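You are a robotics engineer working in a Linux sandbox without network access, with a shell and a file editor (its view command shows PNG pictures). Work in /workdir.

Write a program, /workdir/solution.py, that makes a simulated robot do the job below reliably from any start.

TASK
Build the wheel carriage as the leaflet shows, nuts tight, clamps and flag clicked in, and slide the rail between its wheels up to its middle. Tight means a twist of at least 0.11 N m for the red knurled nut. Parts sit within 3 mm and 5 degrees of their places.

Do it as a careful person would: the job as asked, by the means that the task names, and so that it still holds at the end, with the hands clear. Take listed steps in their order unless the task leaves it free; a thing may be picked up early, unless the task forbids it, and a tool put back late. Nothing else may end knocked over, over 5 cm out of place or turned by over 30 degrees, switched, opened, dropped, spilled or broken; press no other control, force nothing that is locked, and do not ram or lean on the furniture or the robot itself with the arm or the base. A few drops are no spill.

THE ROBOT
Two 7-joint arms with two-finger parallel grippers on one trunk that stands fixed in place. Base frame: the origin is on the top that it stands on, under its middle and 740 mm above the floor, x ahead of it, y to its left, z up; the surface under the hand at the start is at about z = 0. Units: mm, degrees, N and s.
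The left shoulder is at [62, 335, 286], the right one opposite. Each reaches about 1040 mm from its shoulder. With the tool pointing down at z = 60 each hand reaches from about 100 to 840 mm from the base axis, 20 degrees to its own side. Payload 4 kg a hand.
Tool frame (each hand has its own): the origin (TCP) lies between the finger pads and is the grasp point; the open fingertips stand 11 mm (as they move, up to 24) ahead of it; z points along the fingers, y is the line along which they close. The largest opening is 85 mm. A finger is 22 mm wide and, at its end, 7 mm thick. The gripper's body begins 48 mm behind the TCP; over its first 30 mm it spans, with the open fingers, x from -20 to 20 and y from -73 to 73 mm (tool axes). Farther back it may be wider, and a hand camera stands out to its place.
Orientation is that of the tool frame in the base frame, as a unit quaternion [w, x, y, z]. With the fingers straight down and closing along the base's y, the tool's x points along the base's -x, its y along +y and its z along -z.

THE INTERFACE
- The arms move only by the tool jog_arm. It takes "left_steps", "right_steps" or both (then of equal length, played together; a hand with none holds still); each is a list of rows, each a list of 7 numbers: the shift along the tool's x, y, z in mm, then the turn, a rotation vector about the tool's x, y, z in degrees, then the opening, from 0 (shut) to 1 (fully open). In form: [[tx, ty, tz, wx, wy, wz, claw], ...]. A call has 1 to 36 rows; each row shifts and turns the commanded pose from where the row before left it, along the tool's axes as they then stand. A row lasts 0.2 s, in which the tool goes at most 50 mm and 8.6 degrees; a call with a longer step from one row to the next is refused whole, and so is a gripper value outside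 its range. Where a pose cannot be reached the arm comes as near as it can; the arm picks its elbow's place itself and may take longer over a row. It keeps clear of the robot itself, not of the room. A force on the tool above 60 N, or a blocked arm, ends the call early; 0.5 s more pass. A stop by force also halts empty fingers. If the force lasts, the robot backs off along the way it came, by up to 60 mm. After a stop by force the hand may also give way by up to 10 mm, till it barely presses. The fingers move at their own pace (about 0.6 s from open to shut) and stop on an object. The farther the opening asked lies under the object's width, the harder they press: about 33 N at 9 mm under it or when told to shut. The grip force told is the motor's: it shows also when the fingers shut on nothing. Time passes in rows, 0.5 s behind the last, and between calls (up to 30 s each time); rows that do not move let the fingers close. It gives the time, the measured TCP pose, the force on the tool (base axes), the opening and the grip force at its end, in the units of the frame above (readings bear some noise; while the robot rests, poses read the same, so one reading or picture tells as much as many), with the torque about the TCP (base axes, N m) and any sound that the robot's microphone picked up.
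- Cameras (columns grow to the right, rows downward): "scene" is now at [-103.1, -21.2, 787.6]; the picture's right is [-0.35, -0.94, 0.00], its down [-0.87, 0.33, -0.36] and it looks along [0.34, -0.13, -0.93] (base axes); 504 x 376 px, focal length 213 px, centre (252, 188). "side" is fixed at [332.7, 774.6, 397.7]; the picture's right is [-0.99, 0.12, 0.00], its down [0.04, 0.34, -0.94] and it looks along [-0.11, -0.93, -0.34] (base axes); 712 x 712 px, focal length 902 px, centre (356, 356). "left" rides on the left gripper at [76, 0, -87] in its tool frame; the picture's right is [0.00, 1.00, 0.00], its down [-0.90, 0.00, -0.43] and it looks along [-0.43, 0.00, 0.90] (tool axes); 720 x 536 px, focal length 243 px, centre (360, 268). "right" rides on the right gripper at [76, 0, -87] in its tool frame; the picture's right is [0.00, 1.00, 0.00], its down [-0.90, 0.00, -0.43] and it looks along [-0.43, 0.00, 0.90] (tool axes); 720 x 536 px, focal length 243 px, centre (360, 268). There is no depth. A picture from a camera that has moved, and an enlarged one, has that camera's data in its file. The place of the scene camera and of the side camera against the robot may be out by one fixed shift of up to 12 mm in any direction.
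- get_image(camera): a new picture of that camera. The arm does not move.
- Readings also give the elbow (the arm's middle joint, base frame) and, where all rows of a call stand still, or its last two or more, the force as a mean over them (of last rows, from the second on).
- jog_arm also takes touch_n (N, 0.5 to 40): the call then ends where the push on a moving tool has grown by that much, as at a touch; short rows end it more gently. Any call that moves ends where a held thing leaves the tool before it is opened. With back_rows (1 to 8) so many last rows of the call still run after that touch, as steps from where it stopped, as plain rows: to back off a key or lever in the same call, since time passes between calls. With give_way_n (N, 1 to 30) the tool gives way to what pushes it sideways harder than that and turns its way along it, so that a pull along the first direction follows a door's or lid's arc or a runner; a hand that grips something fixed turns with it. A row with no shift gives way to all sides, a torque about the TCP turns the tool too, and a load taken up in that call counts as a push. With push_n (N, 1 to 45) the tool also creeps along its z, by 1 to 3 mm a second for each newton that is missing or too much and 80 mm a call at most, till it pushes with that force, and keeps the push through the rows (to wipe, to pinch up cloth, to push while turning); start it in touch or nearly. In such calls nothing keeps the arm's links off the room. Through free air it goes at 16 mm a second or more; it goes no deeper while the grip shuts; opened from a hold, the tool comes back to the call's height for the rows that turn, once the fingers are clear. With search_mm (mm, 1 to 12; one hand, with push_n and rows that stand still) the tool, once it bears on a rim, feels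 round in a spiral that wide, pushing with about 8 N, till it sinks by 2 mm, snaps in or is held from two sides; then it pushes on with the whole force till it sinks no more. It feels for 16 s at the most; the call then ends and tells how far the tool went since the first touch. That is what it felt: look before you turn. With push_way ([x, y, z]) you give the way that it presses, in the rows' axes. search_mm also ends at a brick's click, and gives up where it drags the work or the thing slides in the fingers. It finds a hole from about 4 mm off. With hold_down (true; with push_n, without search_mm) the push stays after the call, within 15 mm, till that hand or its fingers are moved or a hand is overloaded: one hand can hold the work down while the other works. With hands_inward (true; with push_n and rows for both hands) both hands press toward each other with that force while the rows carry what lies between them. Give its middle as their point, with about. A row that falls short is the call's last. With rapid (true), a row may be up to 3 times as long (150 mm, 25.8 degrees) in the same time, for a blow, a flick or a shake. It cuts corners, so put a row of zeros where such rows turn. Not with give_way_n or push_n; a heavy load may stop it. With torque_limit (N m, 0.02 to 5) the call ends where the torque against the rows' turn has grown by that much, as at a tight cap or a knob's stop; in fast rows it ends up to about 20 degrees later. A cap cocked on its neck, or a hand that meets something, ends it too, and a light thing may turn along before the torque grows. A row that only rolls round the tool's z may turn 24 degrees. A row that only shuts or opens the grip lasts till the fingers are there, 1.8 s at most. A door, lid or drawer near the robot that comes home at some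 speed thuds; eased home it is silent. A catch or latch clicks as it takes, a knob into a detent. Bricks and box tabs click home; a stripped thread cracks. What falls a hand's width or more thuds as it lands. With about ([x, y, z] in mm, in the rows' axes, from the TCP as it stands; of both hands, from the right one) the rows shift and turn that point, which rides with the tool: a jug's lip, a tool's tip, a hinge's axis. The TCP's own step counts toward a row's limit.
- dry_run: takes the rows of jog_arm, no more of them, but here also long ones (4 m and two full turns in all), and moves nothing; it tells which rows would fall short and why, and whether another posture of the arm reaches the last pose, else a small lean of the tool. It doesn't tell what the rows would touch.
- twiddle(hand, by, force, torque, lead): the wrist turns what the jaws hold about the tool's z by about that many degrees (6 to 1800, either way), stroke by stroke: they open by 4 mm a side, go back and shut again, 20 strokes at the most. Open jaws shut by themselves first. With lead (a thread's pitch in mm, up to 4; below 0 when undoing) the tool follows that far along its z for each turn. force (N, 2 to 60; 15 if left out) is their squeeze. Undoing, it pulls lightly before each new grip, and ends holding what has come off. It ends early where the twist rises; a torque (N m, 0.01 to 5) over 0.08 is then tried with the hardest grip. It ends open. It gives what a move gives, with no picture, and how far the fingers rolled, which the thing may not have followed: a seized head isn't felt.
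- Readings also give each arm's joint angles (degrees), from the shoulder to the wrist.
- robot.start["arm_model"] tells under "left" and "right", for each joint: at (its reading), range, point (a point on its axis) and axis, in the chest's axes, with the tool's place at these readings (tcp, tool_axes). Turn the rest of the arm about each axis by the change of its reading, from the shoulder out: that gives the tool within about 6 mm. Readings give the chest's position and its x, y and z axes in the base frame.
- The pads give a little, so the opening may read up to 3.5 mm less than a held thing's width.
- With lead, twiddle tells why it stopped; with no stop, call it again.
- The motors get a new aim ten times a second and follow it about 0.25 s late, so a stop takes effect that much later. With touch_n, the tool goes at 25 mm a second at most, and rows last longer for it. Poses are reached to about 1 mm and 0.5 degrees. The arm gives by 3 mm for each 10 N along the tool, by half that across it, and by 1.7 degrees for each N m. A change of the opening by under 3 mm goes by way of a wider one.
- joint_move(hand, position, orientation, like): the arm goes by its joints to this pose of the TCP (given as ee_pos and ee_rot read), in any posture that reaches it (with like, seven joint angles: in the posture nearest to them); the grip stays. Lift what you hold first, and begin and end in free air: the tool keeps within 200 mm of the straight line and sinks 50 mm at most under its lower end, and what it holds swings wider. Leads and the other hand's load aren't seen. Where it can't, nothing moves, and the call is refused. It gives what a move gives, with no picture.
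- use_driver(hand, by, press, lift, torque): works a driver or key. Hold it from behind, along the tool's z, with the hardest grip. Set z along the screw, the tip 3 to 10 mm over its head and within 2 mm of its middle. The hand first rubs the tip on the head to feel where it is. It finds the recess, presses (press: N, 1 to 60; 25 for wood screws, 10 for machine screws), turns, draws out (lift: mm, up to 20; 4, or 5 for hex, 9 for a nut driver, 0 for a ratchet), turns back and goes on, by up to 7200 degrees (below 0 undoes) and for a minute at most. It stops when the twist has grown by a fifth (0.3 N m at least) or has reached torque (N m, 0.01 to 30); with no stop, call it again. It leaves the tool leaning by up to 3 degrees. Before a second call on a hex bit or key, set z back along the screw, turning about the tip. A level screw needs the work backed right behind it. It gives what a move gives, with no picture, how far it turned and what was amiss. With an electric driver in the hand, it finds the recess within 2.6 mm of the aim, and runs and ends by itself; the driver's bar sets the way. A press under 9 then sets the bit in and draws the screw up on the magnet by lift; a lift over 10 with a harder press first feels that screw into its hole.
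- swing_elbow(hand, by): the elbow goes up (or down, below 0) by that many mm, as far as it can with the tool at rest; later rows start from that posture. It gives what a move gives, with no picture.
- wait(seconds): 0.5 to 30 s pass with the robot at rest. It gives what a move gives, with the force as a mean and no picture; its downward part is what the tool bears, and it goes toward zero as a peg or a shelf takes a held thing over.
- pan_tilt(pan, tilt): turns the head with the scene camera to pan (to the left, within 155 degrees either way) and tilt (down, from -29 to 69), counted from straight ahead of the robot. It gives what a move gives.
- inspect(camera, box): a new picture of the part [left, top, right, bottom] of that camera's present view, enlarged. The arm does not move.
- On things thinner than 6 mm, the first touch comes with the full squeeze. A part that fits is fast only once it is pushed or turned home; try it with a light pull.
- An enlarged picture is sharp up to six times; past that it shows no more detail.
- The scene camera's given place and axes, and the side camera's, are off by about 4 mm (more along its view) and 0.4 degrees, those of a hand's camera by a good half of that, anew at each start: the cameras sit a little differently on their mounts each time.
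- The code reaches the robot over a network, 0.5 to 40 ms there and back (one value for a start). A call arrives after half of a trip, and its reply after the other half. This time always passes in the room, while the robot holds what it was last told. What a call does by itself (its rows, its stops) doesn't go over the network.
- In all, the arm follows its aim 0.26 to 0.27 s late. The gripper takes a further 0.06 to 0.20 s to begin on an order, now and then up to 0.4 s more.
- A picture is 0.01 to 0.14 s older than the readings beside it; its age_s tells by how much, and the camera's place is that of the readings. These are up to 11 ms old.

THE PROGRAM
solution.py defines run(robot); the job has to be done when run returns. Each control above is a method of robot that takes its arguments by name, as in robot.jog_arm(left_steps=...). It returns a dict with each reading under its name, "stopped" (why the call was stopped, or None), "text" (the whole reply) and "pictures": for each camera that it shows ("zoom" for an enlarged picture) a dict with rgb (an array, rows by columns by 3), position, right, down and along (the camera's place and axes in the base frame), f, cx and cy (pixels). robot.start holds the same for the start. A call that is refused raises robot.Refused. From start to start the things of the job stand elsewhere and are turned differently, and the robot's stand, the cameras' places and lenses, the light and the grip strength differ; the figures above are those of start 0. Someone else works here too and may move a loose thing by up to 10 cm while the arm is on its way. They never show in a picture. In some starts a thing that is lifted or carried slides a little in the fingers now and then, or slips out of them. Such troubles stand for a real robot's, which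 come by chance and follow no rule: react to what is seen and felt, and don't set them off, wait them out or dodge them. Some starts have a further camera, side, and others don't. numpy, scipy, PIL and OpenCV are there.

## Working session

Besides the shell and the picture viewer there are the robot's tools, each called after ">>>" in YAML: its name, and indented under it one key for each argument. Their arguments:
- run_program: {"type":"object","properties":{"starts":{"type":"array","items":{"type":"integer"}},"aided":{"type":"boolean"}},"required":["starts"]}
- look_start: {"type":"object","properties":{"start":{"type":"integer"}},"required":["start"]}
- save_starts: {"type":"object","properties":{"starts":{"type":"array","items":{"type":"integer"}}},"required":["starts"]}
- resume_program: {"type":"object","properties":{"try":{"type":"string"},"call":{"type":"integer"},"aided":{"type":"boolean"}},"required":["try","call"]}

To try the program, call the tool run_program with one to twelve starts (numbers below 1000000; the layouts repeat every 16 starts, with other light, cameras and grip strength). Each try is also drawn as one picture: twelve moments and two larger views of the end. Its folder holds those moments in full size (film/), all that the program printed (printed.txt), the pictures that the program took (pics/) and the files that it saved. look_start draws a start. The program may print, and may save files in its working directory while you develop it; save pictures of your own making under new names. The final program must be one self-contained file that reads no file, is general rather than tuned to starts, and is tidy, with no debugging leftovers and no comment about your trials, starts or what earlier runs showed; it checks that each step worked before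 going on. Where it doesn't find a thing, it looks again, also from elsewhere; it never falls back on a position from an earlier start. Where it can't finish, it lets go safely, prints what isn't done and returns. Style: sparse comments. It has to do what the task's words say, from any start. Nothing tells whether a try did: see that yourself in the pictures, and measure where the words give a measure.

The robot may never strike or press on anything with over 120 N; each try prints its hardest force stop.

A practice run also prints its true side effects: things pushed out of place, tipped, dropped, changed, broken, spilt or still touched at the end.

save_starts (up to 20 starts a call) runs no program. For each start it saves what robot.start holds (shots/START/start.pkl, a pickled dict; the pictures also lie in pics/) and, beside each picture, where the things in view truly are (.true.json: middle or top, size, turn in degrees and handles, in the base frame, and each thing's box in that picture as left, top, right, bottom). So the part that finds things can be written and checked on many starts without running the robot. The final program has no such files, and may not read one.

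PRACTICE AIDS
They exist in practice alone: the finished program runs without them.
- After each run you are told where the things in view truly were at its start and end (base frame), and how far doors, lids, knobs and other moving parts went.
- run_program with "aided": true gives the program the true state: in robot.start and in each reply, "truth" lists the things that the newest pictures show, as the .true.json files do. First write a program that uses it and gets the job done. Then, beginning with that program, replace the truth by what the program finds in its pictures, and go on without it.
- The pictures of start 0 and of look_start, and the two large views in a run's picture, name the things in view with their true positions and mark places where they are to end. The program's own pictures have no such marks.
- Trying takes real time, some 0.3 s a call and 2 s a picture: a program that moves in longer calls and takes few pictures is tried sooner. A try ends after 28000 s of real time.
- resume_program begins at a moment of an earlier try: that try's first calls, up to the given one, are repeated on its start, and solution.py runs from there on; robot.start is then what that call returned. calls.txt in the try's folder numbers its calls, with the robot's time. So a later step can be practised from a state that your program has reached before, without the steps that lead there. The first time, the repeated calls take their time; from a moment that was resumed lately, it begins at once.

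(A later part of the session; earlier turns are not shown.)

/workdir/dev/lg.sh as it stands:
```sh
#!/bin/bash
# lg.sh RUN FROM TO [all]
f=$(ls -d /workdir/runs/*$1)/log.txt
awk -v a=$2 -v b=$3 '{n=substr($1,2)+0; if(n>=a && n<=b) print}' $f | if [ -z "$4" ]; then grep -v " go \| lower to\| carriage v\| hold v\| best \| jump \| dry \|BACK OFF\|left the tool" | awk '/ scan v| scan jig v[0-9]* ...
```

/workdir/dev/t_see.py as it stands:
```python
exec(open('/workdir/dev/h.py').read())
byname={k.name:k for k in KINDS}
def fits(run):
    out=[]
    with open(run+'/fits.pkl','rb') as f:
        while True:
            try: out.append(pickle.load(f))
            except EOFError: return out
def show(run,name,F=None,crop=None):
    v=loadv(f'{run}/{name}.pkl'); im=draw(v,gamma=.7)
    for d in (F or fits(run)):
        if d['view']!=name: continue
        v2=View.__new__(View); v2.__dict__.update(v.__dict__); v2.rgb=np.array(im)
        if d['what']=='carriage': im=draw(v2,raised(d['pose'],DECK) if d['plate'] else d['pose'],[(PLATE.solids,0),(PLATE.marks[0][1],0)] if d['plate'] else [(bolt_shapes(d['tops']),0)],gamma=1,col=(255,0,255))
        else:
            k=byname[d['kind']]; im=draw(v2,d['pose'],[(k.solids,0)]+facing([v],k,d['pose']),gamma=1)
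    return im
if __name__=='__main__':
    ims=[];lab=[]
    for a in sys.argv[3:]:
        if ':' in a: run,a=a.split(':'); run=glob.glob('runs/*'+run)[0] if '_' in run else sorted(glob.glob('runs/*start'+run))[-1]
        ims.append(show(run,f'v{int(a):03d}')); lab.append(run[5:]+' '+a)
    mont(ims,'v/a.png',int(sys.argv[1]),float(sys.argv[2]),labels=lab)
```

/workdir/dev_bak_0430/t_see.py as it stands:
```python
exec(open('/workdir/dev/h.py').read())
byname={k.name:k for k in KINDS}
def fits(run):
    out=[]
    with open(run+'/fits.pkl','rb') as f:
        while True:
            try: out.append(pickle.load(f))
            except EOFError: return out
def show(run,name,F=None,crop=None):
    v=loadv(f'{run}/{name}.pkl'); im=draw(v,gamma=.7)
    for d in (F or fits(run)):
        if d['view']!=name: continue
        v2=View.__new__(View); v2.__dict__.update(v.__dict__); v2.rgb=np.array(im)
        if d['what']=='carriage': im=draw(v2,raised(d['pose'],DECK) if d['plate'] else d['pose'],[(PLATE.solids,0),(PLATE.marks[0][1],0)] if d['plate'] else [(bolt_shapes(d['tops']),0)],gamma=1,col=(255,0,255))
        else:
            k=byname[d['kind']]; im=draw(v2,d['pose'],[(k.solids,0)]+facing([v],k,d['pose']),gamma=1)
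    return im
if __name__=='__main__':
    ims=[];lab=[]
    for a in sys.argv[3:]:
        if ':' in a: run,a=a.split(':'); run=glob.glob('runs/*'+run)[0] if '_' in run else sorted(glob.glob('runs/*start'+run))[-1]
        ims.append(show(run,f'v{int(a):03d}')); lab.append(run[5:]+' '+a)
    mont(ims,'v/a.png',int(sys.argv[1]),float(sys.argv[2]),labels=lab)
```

```bash
cd /workdir && dev/lg.sh 032_start2 1300 1750 | head -50; echo; W=220 dev/lg.sh 032_start2 388 414 all | grep -v " dry "
```

```text
[1300 1817s] scan v259 [1, 0, 0, 0, 2, 0, 0, 1]
[1303 1820s] scan v260 [1, 0, 0, 0, 2, 0, 0, 1]
[1303 1820s] TROUBLE no red knurled nut is to be found
[1303 1820s] FAILED no red knurled nut is to be found
[1303 1820s] ===== g real 2009
[1305 1822s] ===== click_in sensor flag (0, 18.56) real 2010
[1312 1834s] examine v262 True flag [ 327.1 -259.9   21.5] tilt 0 yaw 79 sc 2.38
[1321 1849s] picked v263 sensor flag w 12.0 12.0 hold [-0.2 -0.  18.2] r [ 0.  -0.1 -0. ]
[1327 1855s] DROP sensor flag low [ 0.1 18.4 73.6]
[1329 1858s] TROUBLE the sensor flag slipped out of the fingers
[1335 1864s] examine v265 False flag [315.  117.2  14.9] tilt 0 yaw 34 sc 0.59
[1338 1866s] scan v266 [1, 0, 0, 0, 2, 0, 0, 0]
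[1341 1868s] scan jig v267 ['flag [264.4  16.9  66.9] tilt 0 yaw 91 sc 0.79']
[1347 1874s] examine v269 True flag [264.6  16.3  66.9] tilt 0 yaw 90 sc 2.21
[1354 1889s] DROP sensor flag lift [-8.7 19.3 82. ]
[1356 1892s] TROUBLE the sensor flag slipped out of the fingers
[1362 1897s] scan jig v271 ['flag [262.8  21.2  66.9] tilt 0 yaw 80 sc 0.68']
[1368 1903s] examine v273 True flag [263.2  27.6  59. ] tilt 90 yaw 94 sc 2.25
[1376 1925s] swing_elbow right hand out of reach, approached as far as the arm can: row 1
[1376 1925s] SWING right [  7. -25. -19. 118.   4.  91. -36.]
[1387 1943s] picked v274 sensor flag w 12.1 12.1 hold [ 2.2  0.  23. ] r [  0.  -56.3   0. ]
[1397 1956s] examine v276 False flag [316.2 152.3  14.9] tilt 0 yaw 0 sc 2.25
[1400 1958s] scan v277 [1, 0, 0, 1, 2, 0, 0, 1]
[1406 1964s] examine v279 True flag [256.2 177.3   7.2] tilt 90 yaw -118 sc 2.27
[1413 1973s] picked v280 sensor flag w 13.7 13.7 hold [-4. -0. 19.] r [69.2 69.2 69.3]
[1426 1988s] examine v283 True flag [350.7 255.    6.9] tilt 90 yaw -28 sc 2.31
[1430 1996s] TROUBLE the fingers met something above the sensor flag
[1440 2014s] examine v285 True flag [350.3 255.    6. ] tilt 90 yaw -28 sc 2.32
[1447 2026s] picked v286 sensor flag w 13.8 13.8 hold [-6. -0. 21.] r [35.4 35.4 84.9]
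[1460 2043s] examine v289 True flag [350.6 -58.5  15.9] tilt 0 yaw -0 sc 2.45
[1467 2051s] picked v290 sensor flag w 12.0 12.0 hold [ 0.6 -0.  17. ] r [-0.  -0.3 -0. ]
[1472 2056s] TROUBLE the carriage is not in its place in the jig
[1486 2071s] examine v294 True flag [350.5 -60.1  15.3] tilt 0 yaw 90 sc 2.46
[1494 2087s] picked v295 sensor flag w 11.9 11.9 hold [ 0.6  0.  17.3] r [ 0.  -0.2 -0. ]
[1501 2095s] TROUBLE the carriage is not in its place in the jig
[1519 2119s] examine v299 True flag [350.9 -60.1  15.6] tilt 0 yaw 90 sc 2.46
[1526 2129s] picked v300 sensor flag w 12.0 12.0 hold [-0.2 -0.  17.5] r [-0.  0.  0.]
[1531 2133s] TROUBLE the carriage is not in its place in the jig
[1545 2148s] examine v304 True flag [351.1 -59.7  15.6] tilt 0 yaw 90 sc 2.47
[1552 2158s] picked v305 sensor flag w 12.0 12.0 hold [-0.4  0.  17.9] r [-0.   0.2 -0. ]
[1557 2162s] TROUBLE the carriage is not in its place in the jig
[1571 2176s] examine v309 True flag [350.7 -60.   15.2] tilt 0 yaw 90 sc 2.46
[1579 2192s] picked v310 sensor flag w 12.1 12.1 hold [ 0.1  0.  17.2] r [-0.   0.1 -0. ]
[1586 2204s] TROUBLE the carriage is not in its place in the jig
[1586 2204s] FAILED the carriage is not in its place in the jig
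[1586 2204s] ===== g real 2385
[1596 2217s] ===== click_in belt clamp (29, -14) real 2399
[1602 2222s] examine v314 True clamp [ 294.8 -237.4   17. ] tilt 0 yaw 78 sc 2.68
[1609 2233s] picked v315 belt clamp w 19.6 19.6 hold [-0.  -0.  30.3] r [-0.  11.3 -0. ]
[1611 2235s] DROP belt clamp near [190.9  38.7  78. ]

[388 506s] examine v064 True plate [309.2  23.4   7.5] tilt 9 yaw -90 sc 2.71
[391 521s] go right [ 100.  -556.6  400. ] yaw -80 swing 0 True off [ 0.3 -0.6 -3.1] J [-34 -16  32 101   8  92 -15]
[393 524s] jump right True [-33. -16.  32. 101.   8.  92. -15.] [-75. -12.   4. 100.   1.  92.  -1.]
[397 530s] jump left True [-64. -13. -29. 113. -26. 100. -51.] [-27. -11.  -0. 113. -24.  95. -61.]
[400 533s] go left [321.8 127.4 103.3] yaw 94 swing 45 True off [1.2 0.3 0.2] J [-15  36 -16 135 -65  40 -31]
[400 533s] best left price 26.4 [312.2  64.   28.2] yaw 94 swing 45 open 72 of 2
[404 543s] picked v065 top plate w 58.1 58.1 hold [-12.9  -0.   43.1] r [ 68.8  -0.  166.3]
[407 545s] go left [349.3 295.4  49.4] yaw 90 swing 45 True off [-0.4  0.2 -2.2] J [-36  46  -5 127 -49  46 -12]
[407 545s] best left price 0.0 [349.3 295.4  24.4] yaw 90 swing 45 open None of 9
[408 545s] hold v066 moved [-0.1 -0.   0. ] 0.0deg w 58.1 shares [0.44] pres 0.72
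[409 548s] lower to -3.0 f3: +4.6 side [ 0.1 -1.1] F [0.2 0.  1.2] STOP
[413 553s] go left [349.5 254.8 133.2] yaw 90 swing 0 True off [-0.5 -0.4 -0.3] J [ 35  15  25 129 -10  38 -93]
[414 553s] examine v067 True plate [349.6 254.4   3. ] tilt 0 yaw -89 sc 2.69
```

```bash
cd /workdir && n=$(grep -m1 "no way to its rest" runs/032_start10/log.txt | sed 's/\[\([0-9]*\).*/\1/'); W=230 dev/lg.sh 032_start10 $((n-75)) $((n+3)) all | awk '/ dry /{n++; if(n>3) next} {print}' | tail -60
```

```text
[438 563s] go left [  91.3 -193.2  220.8] yaw -150 swing 12 False off [ 137.6 -149.4   -2.1] J [ 68  51 -20  48  17  72  37]
[441 563s] go left [  22.  -193.2  220.9] yaw -30 swing 12 False off [ 206.9 -149.4   -2.2] J [ 68  51 -20  48  17  72  37]
[444 563s] go left [  91.6 -181.5  216.8] yaw 150 swing 25 False off [ 137.3 -161.     1.8] J [ 68  51 -20  48  17  72  37]
[446 570s] go left [  57.  -127.1  191.5] yaw -90 swing 25 True off [ 0.5  0.4 -0.8] J [ 74  16 -20 120  16  21 -16]
[447 570s] scan v079 [1, 0, 0, 3, 2, 0, 0, 0]
[447 570s] go left [-187.3  -66.7  229.4] yaw -60 swing 12 False off [244.7 -60.  -38.6] J [ 74  16 -20 120  16  21 -16]
[447 570s] go left [-132.4 -120.9  224.7] yaw 150 swing 12 False off [189.8  -5.8 -33.9] J [ 74  16 -20 120  16  21 -16]
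[449 580s] go left [-206.8 -100.6  221.1] yaw 0 swing 12 True off [ 0.9 -0.  -0.1] J [  96   53  -62   65   38   96 -149]
[450 580s] scan v080 [1, 0, 0, 3, 2, 0, 0, 0]
[452 581s] REFUSED joint_move it found no way there; nothing moved
[452 581s] jump left False [  96.   53.  -62.   65.   38.   96. -149.] [  96.   53.  -62.   65.   38.   96. -149.]
[454 582s] REFUSED joint_move it found no way there; nothing moved
[454 582s] jump left False [  97.   51.  -67.   58.   40.  105. -149.] [  97.   51.  -67.   58.   40.  105. -149.]
[455 582s] swing_elbow left hand out of reach, approached as far as the arm can: row 1
[455 582s] SWING left [  97.   51.  -67.   57.   40.  105. -149.]
[455 582s] go left [ -9.3 130.7 230. ] yaw -30 swing 0 False off [-197.2 -231.2   50.3] J [  97   51  -67   57   40  105 -149]
[457 583s] REFUSED joint_move it found no way there; nothing moved
[457 583s] jump left False [  97.   51.  -67.   57.   40.  105. -149.] [  97.   51.  -67.   57.   40.  105. -149.]
[459 584s] REFUSED joint_move it found no way there; nothing moved
[459 584s] jump left False [  97.   51.  -67.   57.   40.  105. -149.] [  97.   51.  -67.   57.   40.  105. -149.]
[460 585s] swing_elbow left hand out of reach, approached as far as the arm can: row 1
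[460 585s] SWING left [  97.   51.  -67.   57.   40.  105. -149.]
[460 585s] go left [ 59.9  90.7 230. ] yaw 150 swing 0 False off [-266.5 -191.2   50.3] J [  97   51  -67   57   40  105 -149]
[462 586s] REFUSED joint_move it found no way there; nothing moved
[462 586s] jump left False [  97.   51.  -67.   57.   40.  105. -149.] [  97.   51.  -67.   57.   40.  105. -149.]
[464 587s] REFUSED joint_move it found no way there; nothing moved
[464 587s] jump left False [  97.   51.  -67.   57.   40.  105. -149.] [  97.   51.  -67.   57.   40.  105. -149.]
[465 588s] swing_elbow left hand out of reach, approached as far as the arm can: row 1
[465 588s] SWING left [  97.   51.  -67.   57.   40.  105. -149.]
[465 588s] go left [ 45.3 145.4 230. ] yaw -120 swing 0 False off [-251.9 -245.8   50.3] J [  97   51  -67   57   40  105 -149]
[467 589s] REFUSED joint_move it found no way there; nothing moved
[467 589s] jump left False [  97.   51.  -67.   57.   40.  105. -149.] [  97.   51.  -67.   57.   40.  105. -149.]
[469 589s] REFUSED joint_move it found no way there; nothing moved
[469 589s] jump left False [  97.   51.  -67.   57.   40.  105. -149.] [  97.   51.  -67.   57.   40.  105. -149.]
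[470 590s] swing_elbow left hand out of reach, approached as far as the arm can: row 1
[470 590s] SWING left [  97.   51.  -67.   57.   40.  105. -149.]
[470 590s] go left [  5.3 145.4 230. ] yaw -60 swing 0 False off [-211.9 -245.8   50.3] J [  97   51  -67   57   40  105 -149]
[472 591s] REFUSED joint_move it found no way there; nothing moved
[472 591s] jump left False [  97.   51.  -67.   57.   40.  105. -149.] [  97.   51.  -67.   57.   40.  105. -149.]
[474 592s] REFUSED joint_move it found no way there; nothing moved
[474 592s] jump left False [  97.   51.  -67.   57.   40.  105. -149.] [  97.   51.  -67.   57.   40.  105. -149.]
[475 593s] swing_elbow left hand out of reach, approached as far as the arm can: row 1
[475 593s] SWING left [  97.   51.  -67.   57.   40.  105. -149.]
[475 593s] go left [268.5 232.8 400. ] yaw -25 swing 0 False off [-475.  -333.2 -119.7] J [  97   51  -67   57   40  105 -149]
[477 594s] REFUSED joint_move it found no way there; nothing moved
[477 594s] jump left False [  97.   51.  -67.   57.   40.  105. -149.] [  97.   51.  -67.   57.   40.  105. -149.]
[479 595s] REFUSED joint_move it found no way there; nothing moved
[479 595s] jump left False [  97.   51.  -67.   57.   40.  105. -149.] [  97.   51.  -67.   57.   40.  105. -149.]
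[480 595s] swing_elbow left hand out of reach, approached as far as the arm can: row 1
[480 595s] SWING left [  97.   51.  -67.   57.   40.  105. -149.]
[480 595s] go left [222.6 167.4 400. ] yaw -45 swing 0 False off [-429.2 -267.8 -119.7] J [  97   51  -67   57   40  105 -149]
[482 596s] REFUSED joint_move it found no way there; nothing moved
[482 596s] jump left False [  97.   51.  -67.   57.   40.  105. -149.] [  97.   51.  -67.   57.   40.  105. -149.]
[484 597s] REFUSED joint_move it found no way there; nothing moved
[484 597s] jump left False [  97.   51.  -67.   57.   40.  105. -149.] [  97.   51.  -67.   57.   40.  105. -149.]
[485 598s] swing_elbow left hand out of reach, approached as far as the arm can: row 1
[485 598s] SWING left [  97.   51.  -67.   57.   40.  105. -149.]
[485 598s] go left [175.  130.8 400. ] yaw -60 swing 0 False off [-381.6 -231.2 -119.7] J [  97   51  -67   57   40  105 -149]
[485 598s] TROUBLE the left arm finds no way to its rest
[485 598s] BACK OFF
```

```bash
cd /workdir && W=220 dev/lg.sh 032_start2 1368 1400 all | grep -v " dry "; python3 dev/t_see.py 3 0.65 032_start2:269 270 273 274 275 277
```

```text
[1368 1903s] examine v273 True flag [263.2  27.6  59. ] tilt 90 yaw 94 sc 2.25
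[1371 1915s] go left [100.  556.4 400. ] yaw 80 swing 0 True off [-1.1  0.5 -0.6] J [-10 -23  43 101  15  95 -27]
[1373 1919s] jump left True [-10. -23.  43. 101.  15.  95. -27.] [-76. -12.   4. 100.   1.  92.  -1.]
[1376 1925s] swing_elbow right hand out of reach, approached as far as the arm can: row 1
[1376 1925s] SWING right [  7. -25. -19. 118.   4.  91. -36.]
[1380 1930s] jump right True [ 12. -12. -35. 116.   5.  85. -40.] [ 58. -10.   0. 117.  10.  87. -53.]
[1383 1934s] go right [259.5  86.6 166.3] yaw 94 swing 34 True off [-0.1 -0.7  0.1] J [ 65  52 -15  62  21 100  13]
[1383 1934s] best right price 10.9 [262.6  36.7  79.5] yaw 94 swing 34 open 26 of 4
[1387 1943s] picked v274 sensor flag w 12.1 12.1 hold [ 2.2  0.  23. ] r [  0.  -56.3   0. ]
[1390 1950s] go right [294.4 150.7  50.8] yaw 0 swing 56 True off [2.9 0.6 6. ] J [ 102   58   15   99   64   50 -147]
[1390 1950s] best right price 1.5 [294.4 150.7  25.8] yaw 0 swing 56 open None of 3
[1391 1950s] hold v275 moved [-0.  -0.1 -0. ] 0.0deg w 12.1 shares [0.88] pres 0.32
[1392 1951s] lower to -3.0 f3: +34.3 side [1.5 1.6] F [0.2 0.9 2.6] STOP
[1396 1956s] go right [316.2 152.3 104.9] yaw 0 swing 0 True off [ 0.4  0.4 -0.8] J [ 50  45 -22  81  18  57 -75]
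[1397 1956s] examine v276 False flag [316.2 152.3  14.9] tilt 0 yaw 0 sc 2.25
[1399 1958s] go right [276.2 152.3 230. ] yaw 0 swing 0 True off [ 0.7 -0.9 -0.7] J [ 52  35 -23  75  14  72 -76]
[1400 1958s] scan v277 [1, 0, 0, 1, 2, 0, 0, 1]
```

View /workdir/v/a.png

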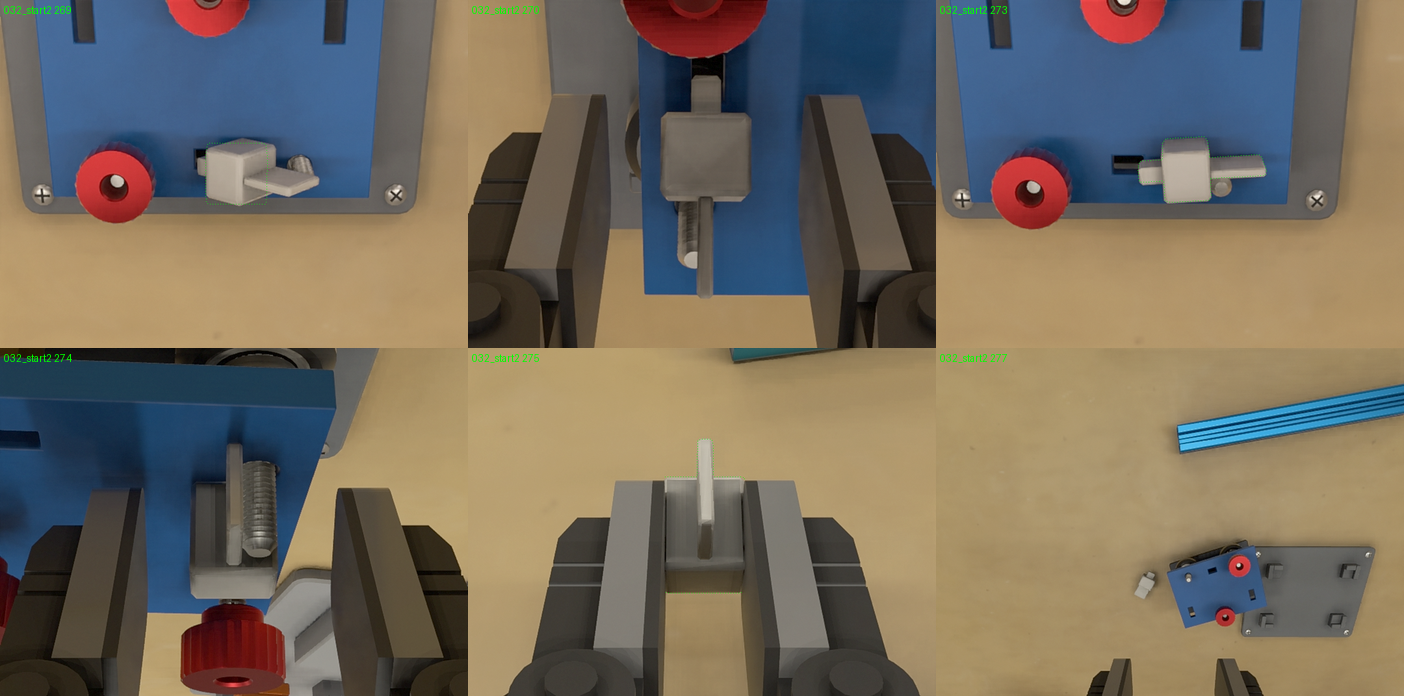

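```bash
cd /workdir && dev/lg.sh 032_start6 330 1500 | grep -v "picked" | head -120
```

```text
[339 461s] DROP top plate low [-10.7   0.   71.5]
[341 464s] TROUBLE the top plate slipped out of the fingers
[346 470s] scan jig v056 ['plate [ 286.6 -241.3    8. ] tilt 0 yaw -21 sc 0.93']
[352 477s] examine v058 True plate [ 287.3 -241.    14.2] tilt 14 yaw -19 sc 2.75
[359 491s] DROP top plate lift [-71.1 -14.   40.9]
[361 494s] TROUBLE the top plate slipped out of the fingers
[366 501s] scan jig v060 ['plate [ 286.5 -239.3   19. ] tilt 0 yaw 162 sc 0.93']
[372 508s] examine v062 True plate [ 286.3 -238.1   13.8] tilt 13 yaw -19 sc 2.74
[391 540s] ===== screw_on 0 real 665
[394 544s] examine v065 True nut [ 374.4 -393.1    6. ] tilt 0 yaw 0 sc 2.59
[409 565s] DROP red knurled nut low [ -0.3 -21.2  81.2]
[411 568s] TROUBLE the red knurled nut slipped out of the fingers
[415 574s] regrip False 12.7
[420 580s] scan jig v068 []
[423 582s] scan v069 [1, 0, 0, 2, 2, 0, 0, 1]
[451 612s] examine v077 True nut [ 311.8 -438.5    6. ] tilt 0 yaw 0 sc 2.59
[484 655s] ===== screw_on 1 real 830
[487 657s] scan jig v082 []
[490 659s] scan v083 [1, 0, 0, 1, 2, 0, 0, 1]
[514 684s] examine v091 True nut [ 229.3 -444.4    6. ] tilt 0 yaw 0 sc 2.52
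[523 699s] DROP red knurled nut near [ 22.3 -14.5  87.8]
[524 700s] jog_arm heard: thud
[525 702s] TROUBLE the red knurled nut slipped out of the fingers
[530 706s] scan jig v093 []
[533 709s] scan v094 [1, 0, 0, 0, 2, 0, 0, 1]
[562 739s] examine v103 True nut [ 188.3 -505.6    9. ] tilt 90 yaw -165 sc 2.19
[562 739s] TROUBLE the red knurled nut cannot be reached
[569 750s] scan jig v104 []
[572 753s] scan v105 [1, 0, 0, 1, 2, 0, 0, 1]
[603 796s] examine v114 True nut [ 188.2 -505.5    9.8] tilt 90 yaw 147 sc 2.16
[603 796s] TROUBLE the red knurled nut cannot be reached
[610 807s] scan jig v115 []
[613 809s] scan v116 [1, 0, 0, 1, 2, 0, 0, 1]
[644 853s] examine v125 True nut [ 188.2 -505.8    9.8] tilt 90 yaw 148 sc 2.21
[644 853s] TROUBLE the red knurled nut cannot be reached
[651 864s] scan jig v126 []
[654 866s] scan v127 [1, 0, 0, 1, 2, 0, 0, 1]
[685 910s] examine v136 True nut [ 188.1 -505.9    9.5] tilt 90 yaw -37 sc 2.13
[685 910s] TROUBLE the red knurled nut cannot be reached
[692 921s] scan jig v137 []
[695 923s] scan v138 [1, 0, 0, 1, 2, 0, 0, 1]
[726 966s] examine v147 True nut [ 188.3 -505.8    9.8] tilt 90 yaw 147 sc 2.17
[726 966s] TROUBLE the red knurled nut cannot be reached
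[733 977s] scan jig v148 []
[736 979s] scan v149 [1, 0, 0, 1, 2, 0, 0, 1]
[767 1022s] examine v158 True nut [ 188.1 -505.7    9.6] tilt 90 yaw -32 sc 2.19
[767 1022s] TROUBLE the red knurled nut cannot be reached
[767 1022s] FAILED the red knurled nut cannot be reached
[767 1022s] ===== g real 1306
[769 1026s] ===== screw_on 2 real 1309
[774 1034s] scan jig v159 []
[777 1036s] scan v160 [1, 0, 0, 1, 2, 0, 0, 1]
[808 1079s] examine v169 True nut [ 188.1 -505.7   10. ] tilt 90 yaw -33 sc 2.18
[808 1079s] TROUBLE the red knurled nut cannot be reached
[815 1091s] scan jig v170 []
[818 1093s] scan v171 [1, 0, 0, 1, 2, 0, 0, 1]
[849 1136s] examine v180 True nut [ 188.2 -505.7    9.5] tilt 90 yaw -30 sc 2.20
[849 1136s] TROUBLE the red knurled nut cannot be reached
[856 1147s] scan jig v181 []
[859 1149s] scan v182 [1, 0, 0, 1, 2, 0, 0, 1]
[890 1193s] examine v191 True nut [ 188.1 -505.7    9.4] tilt 90 yaw -30 sc 2.20
[890 1193s] TROUBLE the red knurled nut cannot be reached
[897 1204s] scan jig v192 []
[900 1206s] scan v193 [1, 0, 0, 1, 2, 0, 0, 1]
[931 1249s] examine v202 True nut [ 188.2 -505.6    9.9] tilt 90 yaw -36 sc 2.07
[931 1249s] TROUBLE the red knurled nut cannot be reached
[938 1260s] scan jig v203 []
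[941 1263s] scan v204 [1, 0, 0, 1, 2, 0, 0, 1]
[972 1306s] examine v213 True nut [ 188.2 -505.7    9.8] tilt 90 yaw -31 sc 2.18
[972 1306s] TROUBLE the red knurled nut cannot be reached
[979 1318s] scan jig v214 []
[982 1320s] scan v215 [1, 0, 0, 1, 2, 0, 0, 1]
[1013 1363s] examine v224 True nut [ 188.1 -505.6    9.9] tilt 90 yaw 145 sc 2.14
[1013 1363s] TROUBLE the red knurled nut cannot be reached
[1013 1363s] FAILED the red knurled nut cannot be reached
[1013 1363s] ===== g real 1635
[1015 1367s] ===== click_in sensor flag (0, 18.56) real 1638
[1027 1388s] examine v226 True flag [ 577.6 -433.    21. ] tilt 0 yaw 151 sc 2.30
[1036 1401s] DROP sensor flag near [102.8  33.1  85.9]
[1038 1404s] TROUBLE the sensor flag slipped out of the fingers
[1044 1410s] examine v228 False flag [ 603.6 -435.6   20.4] tilt 0 yaw 57 sc 0.56
[1047 1412s] scan v229 [1, 0, 0, 1, 2, 0, 0, 0]
[1050 1415s] scan v230 [1, 0, 0, 1, 2, 0, 0, 1]
[1056 1421s] examine v232 True flag [ 448.9 -335.4   14.9] tilt 0 yaw 133 sc 2.45
[1065 1432s] DROP sensor flag near [28.5 22.8 86.5]
[1067 1435s] TROUBLE the sensor flag slipped out of the fingers
[1073 1441s] scan jig v234 []
[1076 1443s] scan v235 [1, 0, 0, 1, 2, 0, 0, 1]
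[1082 1450s] examine v237 True flag [ 451.5 -296.6    6. ] tilt 90 yaw -6 sc 2.37
[1106 1489s] examine v241 True flag [ 491.4 -279.5   14.9] tilt 0 yaw 14 sc 2.44
[1123 1512s] jog_arm the right tool went since the first touch: [0.2, 0.0, -0.7] | heard: snap | stopped in row 3 (right hand): it sank and bears again, or is held from t
[1126 1516s] ===== click_in belt clamp (29, -14) real 1771
[1134 1527s] examine v245 True clamp [ 545.3 -456.2   16.3] tilt 0 yaw 151 sc 2.69
[1147 1544s] DROP belt clamp low [ 29. -14.  55.]
[1148 1545s] TROUBLE the belt clamp slipped out of the fingers
[1154 1552s] scan jig v248 ['clamp [ 353.  -310.    61.9] tilt 0 yaw 132 sc 0.87']
[1160 1558s] examine v250 True clamp [ 353.3 -310.2   61.9] tilt 0 yaw 135 sc 2.51
[1177 1586s] jog_arm the right tool went since the first touch: [1.3, -2.7, -5.1] | stopped in row 3 (right hand): it sank and bears again, or is held from two sides; the
[1180 1589s] caught v253 False [0.87, 0.34]
[1188 1611s] jog_arm the right tool went since the first touch: [3.1, -1.9, -7.7] | stopped in row 3 (right hand): it sank and bears again, or is held from two sides; the
[1191 1614s] caught v255 False [0.79, 0.76]
[1199 1627s] jog_arm the right tool went since the first touch: [1.9, -3.6, -7.2] | heard: snap | stopped in row 3 (right hand): it sank and bears again, or is held from 
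[1202 1631s] ===== click_in belt clamp (-29, -14) real 2004
[1208 1638s] examine v258 True clamp [ 575.8 -473.3   16.3] tilt 0 yaw 151 sc 2.69
[1217 1653s] DROP belt clamp lift [300.9  32.2  36. ]
[1219 1656s] TROUBLE the belt clamp slipped out of the fingers
[1225 1664s] scan v260 [1, 0, 0, 1, 1, 0, 0, 0]
[1233 1674s] examine v262 True clamp [ 600.4 -493.     9.9] tilt 180 yaw 140 sc 2.33
[1258 1725s] examine v266 True clamp [ 516.6 -306.7    6.5] tilt 90 yaw -56 sc 2.41
[1282 1761s] examine v270 True clamp [ 614.7 -355.6    9.9] tilt 0 yaw 75 sc 2.71
[1299 1800s] jog_arm the right tool went since the first touch: [-0.4, 0.9, -1.0]
[1302 1804s] caught v273 False [0.82, 0.45]
[1310 1814s] jog_arm the right tool went since the first touch: [-1.0, 0.2, -0.8] | heard: snap | stopped in row 3 (right hand): it sank and bears again, or is held from 
[1313 1818s] ===== fit_rail real 2228
[1316 1820s] examine v275 True rail [ 414.9 -145.9   10. ] tilt 0 yaw 130 sc 2.29
[1332 1842s] DROP slotted rail rail [87.8  1.  20.5]
[1333 1843s] TROUBLE the slotted rail slipped out of the fingers
[1338 1849s] regrip True 19.7
[1353 1872s] examine v280 True rail [247.5 -83.9  10. ] tilt 0 yaw 134 sc 2.25
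[1368 1892s] DROP slotted rail rail [125.6   1.2  20.6]
```

```bash
cd /workdir && dev/lg.sh 032_start7 350 1000 | grep -v "picked" | head -90; echo; dev/lg.sh 032_start9 330 620 | head -40
```

```text
[356 458s] examine v059 True flag [ 556.9 -324.4   12.5] tilt 90 yaw 160 sc 2.15
[356 458s] TROUBLE the sensor flag cannot be reached
[365 473s] examine v061 True flag [ 557.  -324.4   12.5] tilt 90 yaw 145 sc 2.16
[389 516s] examine v065 True flag [ 476.9 -195.3    7.8] tilt 90 yaw -179 sc 2.32
[418 563s] examine v069 True flag [ 477.5 -194.6   14.9] tilt 0 yaw 135 sc 2.41
[427 574s] DROP sensor flag near [23.1 76.  83.8]
[429 578s] TROUBLE the sensor flag slipped out of the fingers
[435 583s] scan v071 [1, 0, 0, 3, 2, 0, 0, 1]
[441 590s] examine v073 True flag [ 443.4 -207.6   14.9] tilt 0 yaw 126 sc 2.59
[460 618s] jog_arm the right tool went since the first touch: [0.0, -0.1, -5.2] | heard: snap | stopped in row 3 (right hand): it sank and bears again, or is held from tw
[463 622s] ===== click_in belt clamp (29, -14) real 745
[473 638s] examine v077 True clamp [ 552.5 -350.7   16.1] tilt 0 yaw 118 sc 2.69
[486 654s] DROP belt clamp low [ 28.7 -13.3  69.6]
[488 657s] TROUBLE the belt clamp slipped out of the fingers
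[494 663s] scan jig v080 ['clamp [ 379.  -267.1   58.5] tilt 90 yaw 144 sc 0.86']
[500 668s] examine v082 True clamp [ 379.  -266.8   60. ] tilt 90 yaw -72 sc 2.37
[527 721s] examine v086 True clamp [ 451.6 -170.6   10.5] tilt 0 yaw 135 sc 2.68
[536 733s] DROP belt clamp near [  5.6  74.5 116.7]
[537 734s] jog_arm heard: thud
[538 736s] TROUBLE the belt clamp slipped out of the fingers
[544 742s] scan v088 [1, 0, 0, 3, 2, 0, 0, 0]
[550 749s] examine v090 True clamp [ 425.  -200.9   10.4] tilt 7 yaw 131 sc 2.23
[567 790s] jog_arm the right tool went since the first touch: [-2.9, -3.8, -2.9]
[571 795s] caught v093 True [0.18, 0.23]
[573 797s] ===== click_in belt clamp (-29, -14) real 1056
[579 802s] examine v095 True clamp [ 569.3 -381.7   15.5] tilt 0 yaw 119 sc 2.72
[592 817s] DROP belt clamp low [-29.  -13.9  58.7]
[593 818s] TROUBLE the belt clamp slipped out of the fingers
[601 829s] scan jig v098 ['clamp [ 356.4 -242.7   58.5] tilt 90 yaw -48 sc 0.88']
[611 843s] examine v100 True clamp [ 356.2 -243.    58.7] tilt 90 yaw -58 sc 2.37
[616 855s] TROUBLE the belt clamp is not between the fingers
[624 865s] examine v103 True clamp [ 356.1 -242.9   58.7] tilt 90 yaw -80 sc 2.36
[629 877s] TROUBLE the belt clamp is not between the fingers
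[637 887s] examine v106 True clamp [ 356.2 -242.9   59.2] tilt 90 yaw -83 sc 2.35
[642 899s] TROUBLE the belt clamp is not between the fingers
[650 910s] examine v109 True clamp [ 356.2 -242.9   59.2] tilt 90 yaw 96 sc 2.37
[655 921s] TROUBLE the belt clamp is not between the fingers
[663 932s] examine v112 True clamp [ 356.4 -242.8   58.6] tilt 90 yaw -82 sc 2.40
[693 982s] examine v116 True clamp [ 305.2 -121.1    6.5] tilt 90 yaw 102 sc 2.34
[727 1024s] examine v120 True clamp [ 428.3 -144.4   10.1] tilt 0 yaw 135 sc 2.68
[736 1036s] DROP belt clamp near [-31.9  75.6  84.3]
[738 1039s] TROUBLE the belt clamp slipped out of the fingers
[744 1045s] scan v122 [1, 0, 0, 3, 1, 0, 0, 0]
[750 1051s] examine v124 True clamp [ 440.6 -111.     6.5] tilt 90 yaw -79 sc 2.44
[750 1051s] TROUBLE the belt clamp cannot be reached
[762 1070s] examine v126 True clamp [ 440.6 -111.1    6.6] tilt 90 yaw -121 sc 2.43
[762 1070s] TROUBLE the belt clamp cannot be reached
[762 1070s] FAILED the belt clamp cannot be reached
[762 1070s] ===== g real 1377
[764 1075s] ===== fit_rail real 1380
[767 1076s] examine v127 True rail [ 489.9 -105.3   10. ] tilt 0 yaw 139 sc 2.29
[774 1087s] TROUBLE the slotted rail slipped out of the fingers
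[779 1094s] scan v129 [1, 0, 0, 3, 1, 0, 0, 0]
[782 1096s] examine v130 True rail [ 488.3 -104.3   10. ] tilt 0 yaw 139 sc 2.33
[795 1110s] DROP slotted rail time [-152.     2.1   20.6]
[798 1118s] TROUBLE the slotted rail slipped out of the fingers
[803 1124s] regrip True 19.7
[818 1144s] examine v135 True rail [233.8 -49.7  10. ] tilt 0 yaw 135 sc 2.03
[835 1170s] DROP slotted rail rail [-18.6   0.2  20.6]
[836 1171s] TROUBLE the slotted rail slipped out of the fingers
[841 1178s] regrip True 19.9
[853 1197s] examine v139 True rail [239.3 -56.8  10. ] tilt 0 yaw 135 sc 2.26
[870 1221s] DROP slotted rail rail [-29.8   0.3  20.9]
[871 1222s] TROUBLE the slotted rail slipped out of the fingers
[876 1228s] regrip True 20.1
[891 1251s] examine v144 True rail [251.2 -68.1  10. ] tilt 0 yaw 134 sc 2.19
[898 1261s] DROP slotted rail lift [-213.3   36.5   46.8]
[900 1264s] TROUBLE the slotted rail slipped out of the fingers
[905 1270s] scan v146 [1, 0, 0, 3, 1, 0, 0, 0]
[911 1276s] examine v148 True rail [249.4 -67.2  10. ] tilt 0 yaw 134 sc 2.19
[939 1319s] see rail v152 [-0.5  0.3 29.1] [-0.   0.3 -0.3] [0.48, 0.48, 0.48] C-jig [-0.4  1.1] -0.0
[939 1319s] ===== g real 1752
[941 1322s] ===== park real 1753

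[336 439s] DROP top plate lift [166.8 119.7  61.5]
[338 442s] TROUBLE the top plate slipped out of the fingers
[343 448s] scan v054 [1, 1, 0, 3, 2, 0, 0, 1]
[346 451s] examine v055 True plate [ 474.2 -309.3   18. ] tilt 0 yaw -68 sc 2.77
[353 460s] picked v056 top plate w 58.0 58.0 hold [-0.7  0.  14.1] r [-0.  11.1  0. ]
[355 462s] DROP top plate near [ 0.  -0.  98.3]
[357 465s] TROUBLE the top plate slipped out of the fingers
[361 473s] regrip False 53.4
[366 480s] scan jig v057 ['plate [ 276.4 -299.6   19. ] tilt 0 yaw -29 sc 0.60']
[372 487s] examine v059 False plate [ 276.4 -299.6   19. ] tilt 0 yaw -29 sc 0.60
[375 492s] scan v060 [1, 0, 0, 3, 2, 0, 0, 1]
[378 495s] scan v061 [1, 0, 0, 3, 2, 0, 0, 1]
[399 533s] scan jig v066 ['plate [ 276.4 -301.4   19. ] tilt 0 yaw -29 sc 0.62']
[405 540s] examine v068 False plate [ 276.4 -301.4   19. ] tilt 0 yaw -29 sc 0.62
[408 547s] scan v069 [1, 0, 0, 3, 2, 0, 0, 1]
[411 550s] scan v070 [1, 0, 0, 3, 2, 0, 0, 1]
[433 577s] swing_elbow right hand out of reach, approached as far as the arm can: row 1
[433 577s] SWING right [-159.   -2.   38.  127.   10.   59.  130.]
[436 579s] swing_elbow right hand out of reach, approached as far as the arm can: row 1
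[436 579s] SWING right [-162.   -1.   41.  125.    8.   58.  132.]
[439 581s] swing_elbow right hand out of reach, approached as far as the arm can: row 1
[439 581s] SWING right [-164.    0.   45.  123.    5.   58.  134.]
[440 582s] swing_elbow right hand out of reach, approached as far as the arm can: row 1
[440 582s] SWING right [-164.    0.   45.  123.    5.   58.  134.]
[441 583s] swing_elbow right hand out of reach, approached as far as the arm can: row 1
[441 583s] SWING right [-164.    0.   45.  123.    5.   58.  134.]
[442 584s] swing_elbow right hand out of reach, approached as far as the arm can: row 1
[442 584s] SWING right [-164.    0.   45.  123.    5.   58.  134.]
[443 584s] swing_elbow right hand out of reach, approached as far as the arm can: row 1
[443 584s] SWING right [-164.    0.   45.  123.    5.   58.  134.]
[446 588s] scan v076 [1, 0, 0, 3, 2, 0, 0, 1]
[447 589s] swing_elbow right hand out of reach, approached as far as the arm can: row 1
[447 589s] SWING right [-157.   -5.   60.  124.    5.   58.   34.]
[450 592s] swing_elbow right hand out of reach, approached as far as the arm can: row 1
[450 592s] SWING right [-159.  -13.   52.  122.   11.   66.   18.]
[451 593s] swing_elbow right hand out of reach, approached as far as the arm can: row 1
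[451 593s] SWING right [-159.  -13.   52.  122.   11.   66.   18.]
[452 594s] swing_elbow right hand out of reach, approached as far as the arm can: row 1
[452 594s] SWING right [-159.  -13.   52.  122.   11.   66.   18.]
[453 595s] swing_elbow right hand out of reach, approached as far as the arm can: row 1
```

```bash
cd /workdir && python3 dev/t_see.py 4 0.52 032_start6:67 68 103 114 032_start7:59 100 101 124 032_start9:57 58 59 66
```

```text
(no output)
```

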